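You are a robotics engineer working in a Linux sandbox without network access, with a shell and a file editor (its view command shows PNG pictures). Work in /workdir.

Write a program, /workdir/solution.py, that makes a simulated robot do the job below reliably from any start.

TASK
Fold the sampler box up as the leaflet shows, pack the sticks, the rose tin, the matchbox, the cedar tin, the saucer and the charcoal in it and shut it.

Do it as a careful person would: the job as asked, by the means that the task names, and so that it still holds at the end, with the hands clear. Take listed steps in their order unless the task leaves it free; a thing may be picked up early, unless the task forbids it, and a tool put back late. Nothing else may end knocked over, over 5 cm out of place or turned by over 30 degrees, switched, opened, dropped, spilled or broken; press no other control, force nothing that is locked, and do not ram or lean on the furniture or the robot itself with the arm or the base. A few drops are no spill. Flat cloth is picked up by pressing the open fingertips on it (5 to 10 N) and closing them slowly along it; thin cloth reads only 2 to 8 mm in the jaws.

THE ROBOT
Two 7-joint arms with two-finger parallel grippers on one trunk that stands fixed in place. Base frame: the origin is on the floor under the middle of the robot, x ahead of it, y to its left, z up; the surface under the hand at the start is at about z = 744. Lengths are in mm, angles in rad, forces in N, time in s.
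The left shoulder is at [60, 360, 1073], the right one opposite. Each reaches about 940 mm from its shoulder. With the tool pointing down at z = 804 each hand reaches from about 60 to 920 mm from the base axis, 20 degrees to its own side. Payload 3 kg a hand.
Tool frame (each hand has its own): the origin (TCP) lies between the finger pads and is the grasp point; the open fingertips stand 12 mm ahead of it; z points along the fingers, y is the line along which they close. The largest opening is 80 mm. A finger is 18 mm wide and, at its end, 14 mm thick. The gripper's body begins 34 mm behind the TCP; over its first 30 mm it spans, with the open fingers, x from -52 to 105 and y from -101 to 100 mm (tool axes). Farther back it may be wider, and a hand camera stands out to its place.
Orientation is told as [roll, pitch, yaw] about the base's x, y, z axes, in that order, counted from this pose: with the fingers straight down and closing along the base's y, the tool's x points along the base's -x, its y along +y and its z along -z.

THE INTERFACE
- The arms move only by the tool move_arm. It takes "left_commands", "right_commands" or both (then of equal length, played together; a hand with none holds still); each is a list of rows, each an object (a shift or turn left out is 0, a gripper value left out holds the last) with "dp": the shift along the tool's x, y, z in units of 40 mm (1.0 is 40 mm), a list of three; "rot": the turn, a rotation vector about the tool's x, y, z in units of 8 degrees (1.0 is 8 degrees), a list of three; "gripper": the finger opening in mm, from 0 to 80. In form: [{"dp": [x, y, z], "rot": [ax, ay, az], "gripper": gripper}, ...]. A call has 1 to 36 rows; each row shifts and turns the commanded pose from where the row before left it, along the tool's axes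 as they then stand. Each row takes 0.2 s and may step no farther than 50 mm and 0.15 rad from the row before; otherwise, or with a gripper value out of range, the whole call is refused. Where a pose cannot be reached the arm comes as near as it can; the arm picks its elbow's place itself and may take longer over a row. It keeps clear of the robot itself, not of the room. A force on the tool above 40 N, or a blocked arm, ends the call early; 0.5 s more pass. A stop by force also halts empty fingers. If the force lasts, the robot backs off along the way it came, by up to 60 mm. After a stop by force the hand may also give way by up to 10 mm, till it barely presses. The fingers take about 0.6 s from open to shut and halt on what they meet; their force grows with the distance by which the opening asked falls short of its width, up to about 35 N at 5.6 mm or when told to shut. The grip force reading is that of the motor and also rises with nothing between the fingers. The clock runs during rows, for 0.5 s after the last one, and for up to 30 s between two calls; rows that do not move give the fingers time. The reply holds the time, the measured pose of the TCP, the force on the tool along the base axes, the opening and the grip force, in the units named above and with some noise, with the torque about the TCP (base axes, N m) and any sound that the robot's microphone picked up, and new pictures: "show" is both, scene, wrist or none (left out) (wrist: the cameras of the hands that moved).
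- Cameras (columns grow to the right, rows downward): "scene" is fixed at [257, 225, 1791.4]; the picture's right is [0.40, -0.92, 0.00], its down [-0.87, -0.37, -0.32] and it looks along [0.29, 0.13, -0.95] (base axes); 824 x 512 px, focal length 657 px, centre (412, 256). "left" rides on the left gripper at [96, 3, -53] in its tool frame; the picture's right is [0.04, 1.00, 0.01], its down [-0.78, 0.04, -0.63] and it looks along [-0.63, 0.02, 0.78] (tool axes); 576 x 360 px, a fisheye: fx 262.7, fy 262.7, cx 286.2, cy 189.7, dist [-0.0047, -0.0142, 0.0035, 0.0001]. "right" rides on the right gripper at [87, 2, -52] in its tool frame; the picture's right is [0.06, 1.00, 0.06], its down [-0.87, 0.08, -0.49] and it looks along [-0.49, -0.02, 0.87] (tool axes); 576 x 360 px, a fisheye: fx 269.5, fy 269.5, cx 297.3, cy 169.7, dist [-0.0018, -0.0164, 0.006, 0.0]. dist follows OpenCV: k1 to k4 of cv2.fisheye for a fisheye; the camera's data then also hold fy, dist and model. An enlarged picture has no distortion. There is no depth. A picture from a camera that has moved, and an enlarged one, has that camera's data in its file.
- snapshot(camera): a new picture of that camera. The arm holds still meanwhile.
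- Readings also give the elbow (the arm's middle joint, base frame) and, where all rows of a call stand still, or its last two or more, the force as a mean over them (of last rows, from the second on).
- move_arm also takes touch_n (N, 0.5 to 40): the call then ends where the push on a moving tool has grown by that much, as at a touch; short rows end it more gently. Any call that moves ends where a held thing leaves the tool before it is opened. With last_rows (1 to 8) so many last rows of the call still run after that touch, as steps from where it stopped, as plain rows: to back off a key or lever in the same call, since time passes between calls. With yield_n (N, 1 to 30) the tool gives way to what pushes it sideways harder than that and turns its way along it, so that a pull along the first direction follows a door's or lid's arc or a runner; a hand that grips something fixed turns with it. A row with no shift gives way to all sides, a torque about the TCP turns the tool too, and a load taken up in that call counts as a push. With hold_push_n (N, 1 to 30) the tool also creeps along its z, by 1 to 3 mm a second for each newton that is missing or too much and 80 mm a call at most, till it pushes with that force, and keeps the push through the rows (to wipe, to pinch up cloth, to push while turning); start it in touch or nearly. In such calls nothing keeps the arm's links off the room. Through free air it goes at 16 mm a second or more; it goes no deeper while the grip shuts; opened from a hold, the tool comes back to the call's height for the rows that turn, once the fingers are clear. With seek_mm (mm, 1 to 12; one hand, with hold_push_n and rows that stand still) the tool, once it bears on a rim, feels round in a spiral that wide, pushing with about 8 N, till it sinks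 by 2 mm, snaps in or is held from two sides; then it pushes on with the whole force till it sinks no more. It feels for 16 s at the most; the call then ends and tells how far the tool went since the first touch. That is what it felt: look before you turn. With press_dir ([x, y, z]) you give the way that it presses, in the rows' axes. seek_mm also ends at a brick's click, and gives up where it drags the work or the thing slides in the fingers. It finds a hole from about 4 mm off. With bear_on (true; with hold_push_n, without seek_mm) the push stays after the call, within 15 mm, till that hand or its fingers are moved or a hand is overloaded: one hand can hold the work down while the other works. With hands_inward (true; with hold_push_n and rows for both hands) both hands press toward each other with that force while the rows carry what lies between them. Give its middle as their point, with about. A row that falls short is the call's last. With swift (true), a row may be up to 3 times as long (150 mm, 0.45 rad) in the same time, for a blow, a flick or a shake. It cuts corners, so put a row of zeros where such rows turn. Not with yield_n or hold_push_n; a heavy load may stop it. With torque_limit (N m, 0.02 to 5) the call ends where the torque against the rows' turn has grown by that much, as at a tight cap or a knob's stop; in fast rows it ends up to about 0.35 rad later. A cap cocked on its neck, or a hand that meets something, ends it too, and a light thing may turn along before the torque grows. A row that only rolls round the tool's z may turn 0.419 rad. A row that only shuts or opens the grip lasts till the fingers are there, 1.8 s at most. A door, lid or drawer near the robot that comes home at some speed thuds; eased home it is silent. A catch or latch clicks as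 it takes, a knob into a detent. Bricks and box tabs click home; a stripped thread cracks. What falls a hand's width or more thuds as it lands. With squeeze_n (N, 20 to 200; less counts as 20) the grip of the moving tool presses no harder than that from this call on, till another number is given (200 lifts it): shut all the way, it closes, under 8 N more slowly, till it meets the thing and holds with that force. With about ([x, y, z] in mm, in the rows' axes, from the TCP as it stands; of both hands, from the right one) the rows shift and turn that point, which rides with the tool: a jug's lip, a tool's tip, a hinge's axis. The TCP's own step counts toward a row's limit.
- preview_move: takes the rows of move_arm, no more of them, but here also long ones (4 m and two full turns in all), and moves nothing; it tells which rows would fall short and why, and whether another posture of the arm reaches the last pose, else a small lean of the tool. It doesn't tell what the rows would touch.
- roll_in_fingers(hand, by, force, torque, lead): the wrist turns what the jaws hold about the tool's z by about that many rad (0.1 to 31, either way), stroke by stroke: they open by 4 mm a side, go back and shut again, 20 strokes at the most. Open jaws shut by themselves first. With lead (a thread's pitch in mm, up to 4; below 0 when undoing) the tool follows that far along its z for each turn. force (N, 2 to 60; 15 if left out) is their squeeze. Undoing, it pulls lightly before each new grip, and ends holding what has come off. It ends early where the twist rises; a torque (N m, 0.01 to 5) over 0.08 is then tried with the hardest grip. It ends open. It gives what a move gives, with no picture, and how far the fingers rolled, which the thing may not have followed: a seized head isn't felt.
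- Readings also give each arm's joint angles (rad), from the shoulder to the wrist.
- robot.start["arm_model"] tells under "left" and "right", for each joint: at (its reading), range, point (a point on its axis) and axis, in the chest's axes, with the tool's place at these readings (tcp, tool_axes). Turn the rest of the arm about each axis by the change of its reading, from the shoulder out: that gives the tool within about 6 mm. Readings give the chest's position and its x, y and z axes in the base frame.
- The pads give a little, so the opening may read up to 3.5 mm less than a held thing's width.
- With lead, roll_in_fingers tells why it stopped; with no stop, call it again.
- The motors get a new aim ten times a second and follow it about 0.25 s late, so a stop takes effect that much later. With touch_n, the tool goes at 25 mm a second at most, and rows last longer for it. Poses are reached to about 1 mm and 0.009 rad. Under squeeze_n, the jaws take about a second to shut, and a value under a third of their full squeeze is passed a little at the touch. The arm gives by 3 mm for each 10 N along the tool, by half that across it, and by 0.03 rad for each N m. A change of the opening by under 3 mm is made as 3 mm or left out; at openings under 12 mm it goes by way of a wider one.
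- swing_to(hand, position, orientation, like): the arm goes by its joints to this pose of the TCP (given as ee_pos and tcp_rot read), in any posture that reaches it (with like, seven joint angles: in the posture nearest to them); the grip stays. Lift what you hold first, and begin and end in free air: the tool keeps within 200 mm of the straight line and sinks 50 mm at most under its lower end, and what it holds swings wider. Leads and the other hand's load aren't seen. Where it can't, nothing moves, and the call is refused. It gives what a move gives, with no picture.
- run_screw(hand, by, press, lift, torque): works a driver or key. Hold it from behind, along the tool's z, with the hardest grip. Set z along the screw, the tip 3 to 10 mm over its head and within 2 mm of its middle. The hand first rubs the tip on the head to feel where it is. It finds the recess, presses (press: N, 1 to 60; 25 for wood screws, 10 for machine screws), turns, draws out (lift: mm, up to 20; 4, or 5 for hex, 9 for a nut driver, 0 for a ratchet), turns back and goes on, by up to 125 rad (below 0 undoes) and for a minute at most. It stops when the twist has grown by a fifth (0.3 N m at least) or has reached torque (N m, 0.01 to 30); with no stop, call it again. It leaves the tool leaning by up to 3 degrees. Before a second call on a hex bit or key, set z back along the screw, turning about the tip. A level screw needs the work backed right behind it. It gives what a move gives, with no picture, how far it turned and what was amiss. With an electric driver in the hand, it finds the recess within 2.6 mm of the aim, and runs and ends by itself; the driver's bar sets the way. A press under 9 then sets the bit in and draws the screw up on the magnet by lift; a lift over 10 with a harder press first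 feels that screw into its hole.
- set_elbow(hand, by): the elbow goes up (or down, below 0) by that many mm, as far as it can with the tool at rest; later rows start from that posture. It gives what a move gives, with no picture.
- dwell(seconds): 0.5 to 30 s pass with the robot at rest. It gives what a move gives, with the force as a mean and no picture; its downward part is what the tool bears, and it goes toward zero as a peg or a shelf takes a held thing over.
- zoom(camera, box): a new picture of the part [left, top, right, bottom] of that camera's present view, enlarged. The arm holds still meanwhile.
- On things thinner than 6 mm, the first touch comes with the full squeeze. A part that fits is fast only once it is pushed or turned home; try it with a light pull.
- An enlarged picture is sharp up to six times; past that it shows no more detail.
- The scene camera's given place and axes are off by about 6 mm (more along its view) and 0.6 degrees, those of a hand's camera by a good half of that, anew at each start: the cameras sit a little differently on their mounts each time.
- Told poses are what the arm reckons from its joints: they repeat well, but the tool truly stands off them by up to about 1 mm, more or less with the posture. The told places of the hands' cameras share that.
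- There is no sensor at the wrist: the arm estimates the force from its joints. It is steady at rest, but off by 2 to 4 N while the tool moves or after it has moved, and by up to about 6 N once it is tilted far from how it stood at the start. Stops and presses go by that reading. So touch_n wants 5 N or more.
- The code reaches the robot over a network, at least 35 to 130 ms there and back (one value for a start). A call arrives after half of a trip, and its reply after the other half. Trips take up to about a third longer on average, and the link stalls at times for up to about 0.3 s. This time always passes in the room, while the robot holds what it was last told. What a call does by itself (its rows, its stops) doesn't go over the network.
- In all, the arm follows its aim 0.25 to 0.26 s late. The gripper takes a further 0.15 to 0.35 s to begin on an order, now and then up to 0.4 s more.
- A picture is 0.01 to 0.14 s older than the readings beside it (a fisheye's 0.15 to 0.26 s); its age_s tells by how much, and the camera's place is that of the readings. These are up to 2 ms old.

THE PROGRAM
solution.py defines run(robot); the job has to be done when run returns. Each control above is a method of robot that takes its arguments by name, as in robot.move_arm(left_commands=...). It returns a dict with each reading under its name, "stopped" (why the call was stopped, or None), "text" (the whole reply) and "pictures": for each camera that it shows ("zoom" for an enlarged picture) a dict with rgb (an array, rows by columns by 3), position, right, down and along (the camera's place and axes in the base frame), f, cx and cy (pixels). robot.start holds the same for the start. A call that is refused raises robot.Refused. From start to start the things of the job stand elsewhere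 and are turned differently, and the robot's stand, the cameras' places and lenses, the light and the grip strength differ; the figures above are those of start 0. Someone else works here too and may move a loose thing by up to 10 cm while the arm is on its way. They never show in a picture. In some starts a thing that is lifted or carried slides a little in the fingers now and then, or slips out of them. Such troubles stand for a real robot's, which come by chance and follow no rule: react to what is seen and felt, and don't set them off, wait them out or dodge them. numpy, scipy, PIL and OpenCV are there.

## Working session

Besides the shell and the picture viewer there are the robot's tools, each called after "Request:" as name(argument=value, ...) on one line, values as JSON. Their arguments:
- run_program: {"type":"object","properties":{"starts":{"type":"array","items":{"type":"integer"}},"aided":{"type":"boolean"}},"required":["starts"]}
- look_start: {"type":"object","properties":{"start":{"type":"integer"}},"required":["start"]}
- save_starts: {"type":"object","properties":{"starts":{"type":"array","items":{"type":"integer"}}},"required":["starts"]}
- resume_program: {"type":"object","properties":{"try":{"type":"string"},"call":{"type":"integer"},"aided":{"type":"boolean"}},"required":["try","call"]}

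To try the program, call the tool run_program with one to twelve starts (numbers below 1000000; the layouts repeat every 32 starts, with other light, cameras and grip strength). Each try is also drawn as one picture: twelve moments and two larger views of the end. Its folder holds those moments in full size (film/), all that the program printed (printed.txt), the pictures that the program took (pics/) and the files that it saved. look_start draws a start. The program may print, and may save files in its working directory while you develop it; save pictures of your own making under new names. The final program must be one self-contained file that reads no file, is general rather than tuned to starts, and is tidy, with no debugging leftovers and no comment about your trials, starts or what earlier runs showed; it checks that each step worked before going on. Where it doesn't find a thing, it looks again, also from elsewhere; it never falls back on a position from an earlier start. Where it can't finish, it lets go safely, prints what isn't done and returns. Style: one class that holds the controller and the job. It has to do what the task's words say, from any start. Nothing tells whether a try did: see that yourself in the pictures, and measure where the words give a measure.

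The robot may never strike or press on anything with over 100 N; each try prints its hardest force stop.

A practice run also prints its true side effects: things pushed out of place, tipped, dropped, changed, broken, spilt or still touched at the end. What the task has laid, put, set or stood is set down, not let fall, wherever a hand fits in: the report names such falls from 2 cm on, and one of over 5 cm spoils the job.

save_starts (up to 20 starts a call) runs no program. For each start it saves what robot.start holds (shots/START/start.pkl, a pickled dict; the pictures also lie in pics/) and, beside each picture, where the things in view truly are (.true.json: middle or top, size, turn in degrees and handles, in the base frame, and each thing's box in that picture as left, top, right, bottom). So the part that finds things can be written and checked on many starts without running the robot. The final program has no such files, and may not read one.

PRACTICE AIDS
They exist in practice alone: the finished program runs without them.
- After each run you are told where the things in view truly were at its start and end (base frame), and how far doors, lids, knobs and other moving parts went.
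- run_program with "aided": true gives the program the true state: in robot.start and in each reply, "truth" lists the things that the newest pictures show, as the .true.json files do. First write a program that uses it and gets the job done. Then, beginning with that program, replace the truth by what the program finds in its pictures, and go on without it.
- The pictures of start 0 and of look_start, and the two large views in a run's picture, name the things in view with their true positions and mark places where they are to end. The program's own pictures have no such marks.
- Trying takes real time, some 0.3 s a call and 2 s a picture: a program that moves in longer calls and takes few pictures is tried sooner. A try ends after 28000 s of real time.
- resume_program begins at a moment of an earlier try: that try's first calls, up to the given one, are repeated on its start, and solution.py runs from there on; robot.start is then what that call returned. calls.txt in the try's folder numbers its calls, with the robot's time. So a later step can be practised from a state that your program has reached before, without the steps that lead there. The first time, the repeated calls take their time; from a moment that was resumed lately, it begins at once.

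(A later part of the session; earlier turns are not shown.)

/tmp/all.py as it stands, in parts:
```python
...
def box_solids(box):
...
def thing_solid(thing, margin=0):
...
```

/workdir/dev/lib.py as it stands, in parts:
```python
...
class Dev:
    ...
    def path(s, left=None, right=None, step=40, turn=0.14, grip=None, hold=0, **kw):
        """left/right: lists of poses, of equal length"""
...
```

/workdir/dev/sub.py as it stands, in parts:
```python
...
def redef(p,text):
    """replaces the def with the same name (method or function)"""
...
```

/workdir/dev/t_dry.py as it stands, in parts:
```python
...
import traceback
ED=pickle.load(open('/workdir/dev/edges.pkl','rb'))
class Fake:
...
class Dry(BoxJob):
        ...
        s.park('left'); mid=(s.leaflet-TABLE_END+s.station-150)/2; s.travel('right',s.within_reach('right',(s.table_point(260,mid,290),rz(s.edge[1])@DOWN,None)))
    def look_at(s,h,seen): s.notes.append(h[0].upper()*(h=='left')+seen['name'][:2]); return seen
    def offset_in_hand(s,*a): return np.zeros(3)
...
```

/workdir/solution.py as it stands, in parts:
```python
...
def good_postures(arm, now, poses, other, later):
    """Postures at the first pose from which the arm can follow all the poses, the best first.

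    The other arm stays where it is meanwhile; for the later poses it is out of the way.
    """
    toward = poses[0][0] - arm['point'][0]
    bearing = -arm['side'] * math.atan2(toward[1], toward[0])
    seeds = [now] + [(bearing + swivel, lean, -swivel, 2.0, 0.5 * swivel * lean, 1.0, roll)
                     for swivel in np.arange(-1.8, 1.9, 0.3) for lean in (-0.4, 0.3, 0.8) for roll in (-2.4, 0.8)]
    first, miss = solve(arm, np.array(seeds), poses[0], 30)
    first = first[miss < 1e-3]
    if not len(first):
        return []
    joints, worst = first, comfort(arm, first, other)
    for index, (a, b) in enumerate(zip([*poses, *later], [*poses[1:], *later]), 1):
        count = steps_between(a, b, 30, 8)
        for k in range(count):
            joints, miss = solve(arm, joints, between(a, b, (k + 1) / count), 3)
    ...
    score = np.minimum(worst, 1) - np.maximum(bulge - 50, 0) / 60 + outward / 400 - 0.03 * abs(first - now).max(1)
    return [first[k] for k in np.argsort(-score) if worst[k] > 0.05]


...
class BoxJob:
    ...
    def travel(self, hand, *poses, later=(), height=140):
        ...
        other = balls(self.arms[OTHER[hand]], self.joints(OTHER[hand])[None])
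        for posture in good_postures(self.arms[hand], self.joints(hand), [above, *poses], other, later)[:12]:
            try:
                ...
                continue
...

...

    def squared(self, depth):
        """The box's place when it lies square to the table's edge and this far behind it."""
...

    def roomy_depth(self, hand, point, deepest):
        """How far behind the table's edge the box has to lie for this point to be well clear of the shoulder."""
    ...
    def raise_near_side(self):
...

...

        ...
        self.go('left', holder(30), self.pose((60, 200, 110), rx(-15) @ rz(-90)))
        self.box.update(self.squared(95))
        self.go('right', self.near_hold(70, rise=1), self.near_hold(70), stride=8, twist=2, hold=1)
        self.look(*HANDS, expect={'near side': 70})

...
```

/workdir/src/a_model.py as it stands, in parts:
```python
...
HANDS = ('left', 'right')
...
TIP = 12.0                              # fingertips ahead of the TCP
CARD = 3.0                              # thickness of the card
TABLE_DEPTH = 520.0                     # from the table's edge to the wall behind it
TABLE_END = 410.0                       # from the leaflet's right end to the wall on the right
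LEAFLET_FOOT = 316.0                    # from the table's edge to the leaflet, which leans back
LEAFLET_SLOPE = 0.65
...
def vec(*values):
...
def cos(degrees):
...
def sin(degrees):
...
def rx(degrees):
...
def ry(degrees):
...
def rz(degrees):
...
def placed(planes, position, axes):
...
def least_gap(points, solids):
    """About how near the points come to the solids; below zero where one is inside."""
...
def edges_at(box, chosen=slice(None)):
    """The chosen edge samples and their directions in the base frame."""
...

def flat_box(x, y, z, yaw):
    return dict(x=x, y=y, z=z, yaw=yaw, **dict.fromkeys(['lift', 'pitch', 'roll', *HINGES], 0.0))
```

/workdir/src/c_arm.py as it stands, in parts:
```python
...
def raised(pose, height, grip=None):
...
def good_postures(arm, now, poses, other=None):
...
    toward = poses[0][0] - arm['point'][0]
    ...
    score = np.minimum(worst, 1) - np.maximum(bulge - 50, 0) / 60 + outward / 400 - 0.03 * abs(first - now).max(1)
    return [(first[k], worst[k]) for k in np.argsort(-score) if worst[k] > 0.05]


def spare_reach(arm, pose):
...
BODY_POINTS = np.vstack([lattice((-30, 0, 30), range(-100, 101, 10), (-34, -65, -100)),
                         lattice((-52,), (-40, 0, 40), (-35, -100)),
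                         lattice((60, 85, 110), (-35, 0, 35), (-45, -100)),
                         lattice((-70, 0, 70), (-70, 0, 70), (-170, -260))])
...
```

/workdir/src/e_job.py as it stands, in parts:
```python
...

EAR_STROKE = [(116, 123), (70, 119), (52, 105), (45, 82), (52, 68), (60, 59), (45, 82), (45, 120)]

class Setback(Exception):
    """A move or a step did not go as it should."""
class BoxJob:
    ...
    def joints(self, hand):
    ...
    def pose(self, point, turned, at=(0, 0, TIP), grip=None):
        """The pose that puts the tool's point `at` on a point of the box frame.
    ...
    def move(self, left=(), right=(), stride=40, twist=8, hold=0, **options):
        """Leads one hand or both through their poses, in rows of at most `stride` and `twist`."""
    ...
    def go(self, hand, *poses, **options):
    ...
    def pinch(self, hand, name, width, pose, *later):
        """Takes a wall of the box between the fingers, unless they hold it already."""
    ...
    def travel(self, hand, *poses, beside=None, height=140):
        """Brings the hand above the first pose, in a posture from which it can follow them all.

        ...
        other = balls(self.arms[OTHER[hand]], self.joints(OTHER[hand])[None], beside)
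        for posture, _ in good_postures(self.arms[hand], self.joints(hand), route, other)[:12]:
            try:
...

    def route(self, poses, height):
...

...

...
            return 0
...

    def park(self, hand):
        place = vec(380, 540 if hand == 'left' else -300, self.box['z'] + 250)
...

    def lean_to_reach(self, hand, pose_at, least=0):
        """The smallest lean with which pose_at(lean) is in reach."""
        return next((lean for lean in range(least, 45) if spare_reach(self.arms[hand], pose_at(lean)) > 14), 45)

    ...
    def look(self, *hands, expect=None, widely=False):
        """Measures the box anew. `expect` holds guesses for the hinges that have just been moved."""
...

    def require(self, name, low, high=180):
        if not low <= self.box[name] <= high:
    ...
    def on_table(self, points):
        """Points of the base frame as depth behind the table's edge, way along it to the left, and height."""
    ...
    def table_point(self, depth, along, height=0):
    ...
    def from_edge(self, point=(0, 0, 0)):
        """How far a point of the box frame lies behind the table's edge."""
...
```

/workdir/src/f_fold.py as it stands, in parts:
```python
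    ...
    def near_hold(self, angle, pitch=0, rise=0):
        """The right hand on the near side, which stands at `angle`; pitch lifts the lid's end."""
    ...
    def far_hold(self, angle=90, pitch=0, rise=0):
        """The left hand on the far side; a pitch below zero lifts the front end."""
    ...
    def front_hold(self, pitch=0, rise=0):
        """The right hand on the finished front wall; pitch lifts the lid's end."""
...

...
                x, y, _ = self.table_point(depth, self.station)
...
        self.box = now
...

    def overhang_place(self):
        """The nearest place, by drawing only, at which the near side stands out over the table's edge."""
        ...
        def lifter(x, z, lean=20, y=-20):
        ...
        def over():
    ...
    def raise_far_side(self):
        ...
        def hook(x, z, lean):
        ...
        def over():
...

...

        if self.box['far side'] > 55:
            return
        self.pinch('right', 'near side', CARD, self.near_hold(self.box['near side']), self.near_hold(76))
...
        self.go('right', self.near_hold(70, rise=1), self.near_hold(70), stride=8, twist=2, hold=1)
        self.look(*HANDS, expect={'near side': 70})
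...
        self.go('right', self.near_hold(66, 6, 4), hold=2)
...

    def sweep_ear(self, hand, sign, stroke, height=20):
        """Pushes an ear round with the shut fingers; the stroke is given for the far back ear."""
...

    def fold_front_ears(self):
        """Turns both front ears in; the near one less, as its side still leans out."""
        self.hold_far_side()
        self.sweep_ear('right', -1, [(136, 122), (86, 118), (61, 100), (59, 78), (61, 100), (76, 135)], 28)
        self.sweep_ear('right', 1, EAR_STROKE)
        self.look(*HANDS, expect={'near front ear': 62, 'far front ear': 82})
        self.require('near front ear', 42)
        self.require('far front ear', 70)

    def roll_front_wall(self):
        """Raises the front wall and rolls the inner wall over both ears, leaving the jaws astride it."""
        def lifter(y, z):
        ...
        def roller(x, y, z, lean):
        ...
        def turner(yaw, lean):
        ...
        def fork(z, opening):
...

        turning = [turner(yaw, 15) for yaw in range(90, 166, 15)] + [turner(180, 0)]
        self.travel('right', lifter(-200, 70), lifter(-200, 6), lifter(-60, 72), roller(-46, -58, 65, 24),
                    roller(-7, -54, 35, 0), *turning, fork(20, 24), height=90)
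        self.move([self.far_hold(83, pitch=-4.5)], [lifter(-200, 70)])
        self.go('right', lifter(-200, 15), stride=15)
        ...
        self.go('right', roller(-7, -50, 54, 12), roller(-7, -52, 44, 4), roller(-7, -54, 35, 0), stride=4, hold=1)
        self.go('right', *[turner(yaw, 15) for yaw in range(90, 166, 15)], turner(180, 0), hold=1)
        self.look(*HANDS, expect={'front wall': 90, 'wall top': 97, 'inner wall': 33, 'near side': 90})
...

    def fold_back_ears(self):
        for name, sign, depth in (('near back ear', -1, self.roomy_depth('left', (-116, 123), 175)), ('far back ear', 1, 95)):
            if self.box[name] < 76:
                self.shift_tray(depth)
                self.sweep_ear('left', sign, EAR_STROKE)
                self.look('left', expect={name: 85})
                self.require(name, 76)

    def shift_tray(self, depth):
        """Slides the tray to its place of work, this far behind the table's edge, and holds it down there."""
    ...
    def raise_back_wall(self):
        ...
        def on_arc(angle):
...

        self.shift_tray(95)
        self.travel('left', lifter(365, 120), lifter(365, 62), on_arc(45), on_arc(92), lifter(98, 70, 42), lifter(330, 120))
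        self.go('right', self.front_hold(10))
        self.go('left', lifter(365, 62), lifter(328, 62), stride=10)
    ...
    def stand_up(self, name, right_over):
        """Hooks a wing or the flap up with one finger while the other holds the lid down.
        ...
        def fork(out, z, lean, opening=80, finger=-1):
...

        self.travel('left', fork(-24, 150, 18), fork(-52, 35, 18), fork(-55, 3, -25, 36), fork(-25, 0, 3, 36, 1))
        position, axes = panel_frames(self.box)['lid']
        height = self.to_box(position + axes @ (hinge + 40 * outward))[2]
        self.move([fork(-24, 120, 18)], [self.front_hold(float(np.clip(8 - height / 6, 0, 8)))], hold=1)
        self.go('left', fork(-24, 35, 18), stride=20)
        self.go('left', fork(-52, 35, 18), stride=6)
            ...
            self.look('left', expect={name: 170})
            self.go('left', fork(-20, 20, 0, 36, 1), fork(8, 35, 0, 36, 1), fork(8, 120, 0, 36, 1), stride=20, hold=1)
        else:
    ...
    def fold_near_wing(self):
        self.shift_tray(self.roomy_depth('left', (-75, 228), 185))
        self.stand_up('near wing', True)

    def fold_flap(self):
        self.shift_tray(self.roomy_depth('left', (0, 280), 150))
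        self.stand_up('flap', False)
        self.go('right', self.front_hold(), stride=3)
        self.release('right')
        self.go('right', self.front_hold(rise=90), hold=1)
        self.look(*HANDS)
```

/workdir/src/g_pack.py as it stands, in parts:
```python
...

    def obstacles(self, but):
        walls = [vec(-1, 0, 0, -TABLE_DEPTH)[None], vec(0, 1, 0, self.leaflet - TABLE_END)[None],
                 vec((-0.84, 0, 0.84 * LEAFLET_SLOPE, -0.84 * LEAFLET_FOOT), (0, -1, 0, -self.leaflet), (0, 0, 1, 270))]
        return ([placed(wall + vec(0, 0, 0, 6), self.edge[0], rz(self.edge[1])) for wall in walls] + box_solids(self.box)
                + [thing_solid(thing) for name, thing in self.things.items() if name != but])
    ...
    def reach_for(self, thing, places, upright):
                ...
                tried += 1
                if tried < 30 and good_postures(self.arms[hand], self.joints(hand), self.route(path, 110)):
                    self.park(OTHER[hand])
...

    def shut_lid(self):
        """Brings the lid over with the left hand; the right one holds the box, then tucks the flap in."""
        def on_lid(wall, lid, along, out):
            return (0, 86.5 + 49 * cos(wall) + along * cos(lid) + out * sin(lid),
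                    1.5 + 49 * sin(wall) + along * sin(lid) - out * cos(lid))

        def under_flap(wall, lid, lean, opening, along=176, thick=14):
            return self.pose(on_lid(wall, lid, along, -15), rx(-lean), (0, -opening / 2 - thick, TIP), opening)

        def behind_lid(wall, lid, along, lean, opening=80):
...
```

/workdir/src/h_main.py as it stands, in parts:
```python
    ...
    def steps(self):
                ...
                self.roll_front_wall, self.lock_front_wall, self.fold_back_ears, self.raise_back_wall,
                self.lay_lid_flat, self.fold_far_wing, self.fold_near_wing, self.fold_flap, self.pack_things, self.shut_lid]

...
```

```bash
cd /workdir && python3 - <<'EOF'
import sys,re; sys.path.insert(0,'/workdir/dev'); from sub import *
sub('src/c_arm.py','''"""Postures at the first pose from which the arm can follow all the poses, the best first."""''','''"""Postures at the first pose from which the arm can follow all the poses, with their comfort, the best first."""''',
'return [first[k] for k','return [(first[k], worst[k]) for k')
sub('src/e_job.py','for posture in good_postures','for posture, _ in good_postures','''    def park(self''','''    def walls(self):
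        """The wall behind the table, the wall at its right end, and the leaflet."""
        walls = [[(-1, 0, 0, -TABLE_DEPTH)], [(0, 1, 0, self.leaflet - TABLE_END)],
                 [(-0.84, 0, 0.84 * LEAFLET_SLOPE, -0.84 * LEAFLET_FOOT), (0, -1, 0, -self.leaflet), (0, 0, 1, 270)]]
        return [placed(wall + vec(0, 0, 0, 6), self.edge[0], rz(self.edge[1])) for wall in walls]

    def ease(self, hand, poses):
        """How comfortably the arm can follow the poses: 1 is ample, 0 is not at all."""
        room = least_gap(np.vstack([pose[0] + BODY_POINTS @ pose[1].T for pose in poses]), self.walls())
        if room < 0 or min(spare_reach(self.arms[hand], pose) for pose in poses) < 5:
            return 0
        postures = good_postures(self.arms[hand], self.joints(hand), self.route(poses, 110))
        return min(max((worst for _, worst in postures[:3]), default=0), room / 15)

    def park(self''')
F='src/f_fold.py'
s=open(F).read(); a=s.index('    def squared('); b=s.index('    def overhang_place(')
open(F,'w').write(s[:a]+'''    def best_place(self, tasks):
        """Where the box should lie for the arms to follow tasks(), a list of hands with their poses."""
        now, best = self.box, (0, None)
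        depths = sorted((55, 75, 95, 120, 145, 170, 190), key=lambda depth: abs(depth - 95) + 2 * abs(depth - self.from_edge()))
        for skew in (0, -8, -16, -24):
            for depth in depths:
                x, y, _ = self.table_point(depth, self.station)
                self.box = dict(now, x=x, y=y, yaw=self.edge[1] + skew)
                if best[0] < 0.6 and self.on_table(edges_at(self.box)[0])[:, 0].max() < LEAFLET_FOOT - 15:
                    ease = min(self.ease(hand, poses) for hand, poses in tasks())
                    best = max(best, (ease, self.box), key=lambda entry: entry[0])
        self.box = now
        if best[1] is None:
            raise Setback('there is no place for the box that both arms reach')
        return best[1]

'''+s[b:])
sub(F,'''        self.box.update(self.squared(95))
        self.go('right', self.near_hold(70, rise=1)''','''        self.box = self.best_place(lambda: [('left', stroke()), ('right', [self.near_hold(66, 6, 4), self.near_hold(76)])])
        self.go('right', self.near_hold(70, rise=1)''',"self.travel('left', hook(143, 70, 16), hook(143, 3, 16), hook(114, 16, -9), over()[-1], self.far_hold())","self.travel('left', *stroke())",
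'''        if self.box['far side'] > 55:''','''        def stroke():
            return [hook(143, 70, 16), hook(143, 3, 16), hook(114, 16, -9), over()[-1], self.far_hold()]

        if self.box['far side'] > 55:''')
redef(F,'''
    def shift_blank(self, *strokes):
        """Slides the blank, by its far side, to where the right hand can do the strokes, and holds it there."""
        self.pinch('left', 'far side', CARD, self.far_hold(self.box['far side']), self.far_hold())
        self.box = self.best_place(lambda: [('left', [self.far_hold()])] + [('right', stroke()) for stroke in strokes])
        self.go('left', self.far_hold(), self.far_hold(rise=-2), stride=8, twist=3, hold=1)
        self.look(*HANDS, expect={'near side': 62, 'far side': 90})
''')
redef(F,'''
    def sweep_ear(self, hand, stroke):
        self.travel(hand, *stroke, height=90)
        self.go(hand, raised(stroke[0], -15, 0), hold=2)
        self.go(hand, stroke[1], stride=20)
        self.go(hand, *stroke[2:], stride=12, hold=1)
''')
sub(F,'''    def sweep_ear(''','''    def ear_stroke(self, hand, sign, way=EAR_WAY, height=20):
        """Poses that push an ear round with the shut fingers; the way is given for the far back ear."""
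        end = 1 if hand == 'left' else -1

        def pusher(x, y, z):
            def leaning(lean):
                return self.pose((sign * x, end * y, z), ry(-lean) @ rx(-15 * end) @ rz(-90 * end), grip=0)
            return leaning(self.lean_to_reach(hand, leaning, most=15))

        return [pusher(*way[0], 80), *[pusher(x, y, height) for x, y in way], pusher(*way[-1], 80)]

    def sweep_ear(''')
sub('src/e_job.py','EAR_STROKE = [(116, 123), (70, 119), (52, 105), (45, 82), (52, 68), (60, 59), (45, 82), (45, 120)]','''EAR_WAY = [(116, 123), (70, 119), (52, 105), (45, 82), (52, 68), (60, 59), (45, 82), (45, 120)]
LEANING_EAR_WAY = [(136, 122), (86, 118), (61, 100), (59, 78), (61, 100), (76, 135)]''','pose_at, least=0):','pose_at, least=0, most=45):','range(least, 45) if spare_reach(self.arms[hand], pose_at(lean)) > 14), 45)','range(least, most) if spare_reach(self.arms[hand], pose_at(lean)) > 14), most)')
redef(F,'''
    def fold_front_ears(self):
        """Turns both front ears in; the near one less, as its side still leans out."""
        strokes = (lambda: self.ear_stroke('right', -1, LEANING_EAR_WAY, 28), lambda: self.ear_stroke('right', 1))
        self.shift_blank(*strokes)
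        for stroke in strokes:
            self.sweep_ear('right', stroke())
        self.look(*HANDS, expect={'near front ear': 62, 'far front ear': 82})
        self.require('near front ear', 42)
        self.require('far front ear', 70)
''')
sub(F,'''        turning = [turner(yaw, 15) for yaw in range(90, 166, 15)] + [turner(180, 0)]
        self.travel('right', lifter(-200, 70), lifter(-200, 6), lifter(-60, 72), roller(-46, -58, 65, 24),
                    roller(-7, -54, 35, 0), *turning, fork(20, 24), height=90)
''','''        def turning():
            return [turner(yaw, 15) for yaw in range(90, 166, 15)] + [turner(180, 0)]

        def stroke():
            return [lifter(-200, 70), lifter(-200, 6), lifter(-60, 72), roller(-46, -58, 65, 24), *turning(), fork(10, 24)]

        self.shift_blank(stroke)
        self.travel('right', *stroke(), height=90)
''',"*[turner(yaw, 15) for yaw in range(90, 166, 15)], turner(180, 0), hold=1)","*turning(), hold=1)")
redef(F,'''
    def fold_back_ears(self):
        for name, sign in (('near back ear', -1), ('far back ear', 1)):
            if self.box[name] < 76:
                self.shift_tray(lambda: [('left', self.ear_stroke('left', sign))])
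                self.sweep_ear('left', self.ear_stroke('left', sign))
                self.look('left', expect={name: 85})
                self.require(name, 76)
''')
redef(F,'''
    def shift_tray(self, tasks):
        """Slides the tray, by its front wall, to a good place for the tasks, and holds it down there."""
        now = self.box
        goal = self.box = self.best_place(lambda: [('right', [self.front_hold(), self.front_hold(10)]), *tasks()])
        there = self.front_hold(), self.front_hold(10)
        self.box = now
        self.pinch('right', 'front wall', 3 * CARD, self.front_hold(), *there)
        self.go('right', self.front_hold(), stride=3)
        self.box = goal
        self.go('right', self.front_hold(), stride=10, twist=2)
        self.go('right', self.front_hold(rise=-5), stride=3, hold=1)
        self.look(*HANDS)
''')
sub(F,'''        self.shift_tray(95)
        self.travel('left', lifter(365, 120), lifter(365, 62), on_arc(45), on_arc(92), lifter(98, 70, 42), lifter(330, 120))
''','''        def stroke():
            return [lifter(365, 120), lifter(365, 62), on_arc(45), on_arc(92), lifter(98, 70, 42), lifter(330, 120),
                    self.pose((0, 300, 250), rz(-90))]

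        self.shift_tray(lambda: [('left', stroke()), ('left', [self.pose((0, y, 120), rz(-90)) for y in (150, 330)])])
        self.travel('left', *stroke())
''','''        self.travel('left', fork(-24, 150, 18), fork(-52, 35, 18), fork(-55, 3, -25, 36), fork(-25, 0, 3, 36, 1))
''','''        def stroke():
            return [fork(-40, 110, 0), fork(-24, 70, 18), fork(-52, 35, 18), fork(-55, 3, -25, 36), fork(-25, 0, 3, 36, 1),
                    fork(8, 35, 0, 36, 1), fork(-10, 120, 0, 36, 1)]

        self.shift_tray(lambda: [('left', stroke())])
        self.travel('left', *stroke(), height=120)
''',"self.move([fork(-24, 120, 18)],","self.move([fork(-24, 100, 14)],","self.go('left', fork(-24, 35, 18), stride=20)","self.go('left', fork(-24, 70, 18), fork(-24, 35, 18), stride=20)","fork(8, 120, 0, 36, 1), stride=20","fork(-10, 120, 0, 36, 1), stride=20",
'''        self.shift_tray(95)
''','','''        self.shift_tray(self.roomy_depth('left', (-75, 228), 185))
''','','''        self.shift_tray(self.roomy_depth('left', (0, 280), 150))
        self.stand_up('flap', False)
''','''        self.stand_up('flap', False)

    def set_for_packing(self):
        self.shift_tray(lambda: list(self.shutting_strokes().items()))
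''')
G='src/g_pack.py'
redef(G,'''
    def obstacles(self, but):
        return self.walls() + box_solids(self.box) + [thing_solid(thing) for name, thing in self.things.items() if name != but]
''')
sub(G,"good_postures(self.arms[hand], self.joints(hand), self.route(path, 110)):","self.ease(hand, path) > 0.15:")
s=open(G).read(); a=s.index('    def shut_lid(')
open(G,'w').write(s[:a]+'''    def under_flap(self, wall, lid, lean, opening, along=176, thick=14):
        """The back of the left hand's front finger under the flap; wall and lid are slopes against the table."""
        return self.pose(on_lid(wall, lid, along, -15), rx(-lean), (0, -opening / 2 - thick, TIP), opening)

    def behind_lid(self, wall, lid, along, lean, opening=80):
        """The left hand's rear fingertip on the outside of the lid."""
        return self.pose(on_lid(wall, lid, along, 1.5), rx(-lean), (0, opening / 2, TIP), opening)

    def astride_lid(self, lid, back, along=70):
        """The left hand with its front fingertip on the lid and the rear one behind the back wall, at Y = back."""
        point = on_lid(90, lid, along, 0)
        return self.pose(point, rx(-math.degrees(math.acos((back - point[1]) / 80))), (0, -40, TIP))

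    def helper(self, y, z, corner=-9):
        """The right hand, leaning out of the lid's way."""
        return self.pose((0, y, z), rx(42) @ rz(90), (corner, 0, TIP), 60)

    def on_flap(self, lid, flap, out):
        _, y, z = on_lid(90, lid, 163.8, 0)
        return self.helper(y + 20 * cos(lid + flap) + out * sin(lid + flap), z + 20 * sin(lid + flap) - out * cos(lid + flap))

    def shutting_strokes(self):
        wall, lid = self.box['back wall'], self.box['back wall'] + self.box['lid']
        return {'right': [self.helper(-84, 90, 9), self.helper(-84, 47, 9), self.helper(-140, 90), self.on_flap(159, 107, 0)],
                'left': [self.under_flap(wall, lid, 25, 14, 205), self.under_flap(36, 50, 35, 25), self.under_flap(68, 90, 38, 50),
                         self.behind_lid(90, 140, 122, 42), self.behind_lid(90, 140, 5, 40), self.astride_lid(159, 87),
                         self.astride_lid(185, 92)]}

    def shut_lid(self):
        """Brings the lid over with the left hand; the right one holds the box, then tucks the flap in."""
        under, behind, astride, helper = self.under_flap, self.behind_lid, self.astride_lid, self.helper
        self.park('left')
        self.travel('right', *self.shutting_strokes()['right'], beside=behind(90, 140, 122, 42))
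        self.travel('left', *self.shutting_strokes()['left'])
        self.look(*HANDS)
        wall, lid = self.box['back wall'], self.box['back wall'] + self.box['lid']
        self.go('right', helper(-84, 90, 9), helper(-84, 56, 9), stride=15)
        self.go('right', helper(-84, 47, 9), stride=2, hold=1)
        self.go('left', under(wall, lid, 25, 14, 205), stride=20)
        self.go('left', under(wall, lid, 25, 14), stride=8)
        self.go('left', under(8, 14, 30, 14), under(20, 30, 35, 14), under(36, 50, 35, 25), under(52, 70, 35, 40),
                under(68, 90, 38, 50, thick=11), under(82, 110, 40, 60, thick=5), stride=30)
        self.go('left', behind(89, 125, 122, 42, 64), behind(90, 140, 122, 42), behind(90, 140, 60, 41), behind(90, 140, 5, 40),
                stride=15)
        self.go('left', astride(141, 93, 72), stride=8, hold=1)
        self.look(*HANDS, expect={'back wall': 88, 'lid': 55})
        self.go('right', helper(-86, 54, 9), stride=2)
        self.go('right', helper(-110, 60, 9), helper(-140, 90))
        self.go('left', astride(150, 90, 72), astride(159, 87, 71), stride=8)
        self.go('right', helper(-125, 120), self.on_flap(159, 56, 20), hold=1)
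        self.look(*HANDS, expect={'back wall': 88, 'lid': 72, 'flap': 56})
        self.go('right', self.on_flap(159, 56, 2), self.on_flap(159, 80, 0), self.on_flap(159, 107, -3), stride=5, hold=1)
        self.move([astride(lid, 87) for lid in (163, 167, 173)],
                  [self.on_flap(163, 107, -3), self.on_flap(167, 107, -3), self.on_flap(167, 95, -3)], stride=2)
        self.go('right', helper(-120, 80), helper(-200, 150))
        self.go('left', astride(176, 90), astride(185, 92), stride=2, hold=1)
        self.go('left', astride(172, 96), stride=3)
        self.go('left', self.pose((0, 130, 120), rx(-25), (0, 40, TIP)), stride=10, hold=1)
        self.look(*HANDS, expect={'back wall': 88, 'lid': 94, 'flap': 85})
        if self.box['back wall'] + self.box['lid'] < 177:
            raise Setback('the lid does not stay shut')
        for hand in HANDS:
            self.park(hand)
''')
sub('src/a_model.py','def flat_box(','''def on_lid(wall, lid, along, out):
    """A point along the lid's middle and outside it, where back wall and lid have these slopes against the table."""
    return (0, 86.5 + 49 * cos(wall) + along * cos(lid) + out * sin(lid),
            1.5 + 49 * sin(wall) + along * sin(lid) - out * cos(lid))


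def flat_box(''')
sub('src/h_main.py','self.fold_flap, self.pack_things','self.fold_flap, self.set_for_packing, self.pack_things')
sub('dev/t_dry.py','''    def require(''','''    def best_place(s,t):
        b=super().best_place(t); k='%.0f'%s.on_table(vec(b['x'],b['y'],0))[0]+('/%.0f'%(b['yaw']-s.edge[1]))*(b['yaw']!=s.edge[1]); s.notes.append(k) if k!=getattr(s,'lk','95') else 0; s.lk=k; return b
    def require(''',"s.notes.append(h[0].upper()*(h=='left')+seen['name'][:2]); ","s.notes+=['L'+seen['name'][:2]]*(h=='left'); ")
sub('dev/t_dry.py',"*(b['yaw']!=s.edge[1])","*int(b['yaw']!=s.edge[1])")
EOF
cd dev; time OMP_NUM_THREADS=1 python3 -u t_dry.py 2>&1 | cut -c1-200
```

```text
multiprocessing.pool.RemoteTraceback: 
"""
Traceback (most recent call last):
  File "/workdir/dev/t_dry.py", line 68, in dry
    try: step()
         ~~~~^^
  File "/tmp/all.py", line 1223, in fold_front_ears
    self.hold_far_side()
    ~~~~~~~~~~~~~~~~~~^^
  File "/tmp/all.py", line 1202, in hold_far_side
    self.box.update(self.squared(self.roomy_depth('right', (-100, -122), 120)))
                    ^^^^^^^^^^^^
AttributeError: 'Dry' object has no attribute 'squared'
"""

The above exception was the direct cause of the following exception:

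Traceback (most recent call last):
  File "/workdir/dev/t_dry.py", line 73, in <module>
    for l in Pool(2).imap(dry,[int(a) for a in sys.argv[1:]] or range(32)): print(l,flush=True)
             ~~~~~~~~~~~~^^^^^^^^^^^^^^^^^^^^^^^^^^^^^^^^^^^^^^^^^^^^^^^^^
AttributeError: 'Dry' object has no attribute 'squared'Traceback (most recent call last):
  File "<stdin>", line 45, in <module>
  File "/workdir/dev/sub.py", line 11, in redef
    a=re.search(r'^%sdef %s\('%(ind,name),s,re.M); assert a,name
                                                          ^
AssertionError: shift_blank

real	0m2.341s
user	0m3.913s
sys	0m0.126s
```

```bash
cd /workdir; ls; ls src dev; wc -l src/*
```

```text
__pycache__
dev
out
pics
runs
shots
solution.py
src
start0
dev:
build
e1.py
e10.py
e11.py
e12.py
e2.py
e3.py
e4.py
e5.py
e6.py
e7.py
e8.py
e9.py
edges.pkl
f.py
fits
hook.py
j1.py
j2.py
j3.py
kin.py
lg
lib.py
lid1.py
lid2.py
lid3.py
load.py
m.py
mk
mont.py
ortho.py
pack.py
s
show
sub.py
t_col.py
t_dry.py
t_edge.py
t_find.py
t_look.py
t_map.py
t_o.py
t_things.py
tile.py
x.py

src:
a_model.py
b_vision.py
c_arm.py
d_things.py
e_job.py
f_fold.py
g_pack.py
h_main.py
  201 src/a_model.py
  265 src/b_vision.py
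  144 src/c_arm.py
  123 src/d_things.py
  314 src/e_job.py
  367 src/f_fold.py
  266 src/g_pack.py
   35 src/h_main.py
 1715 total
```

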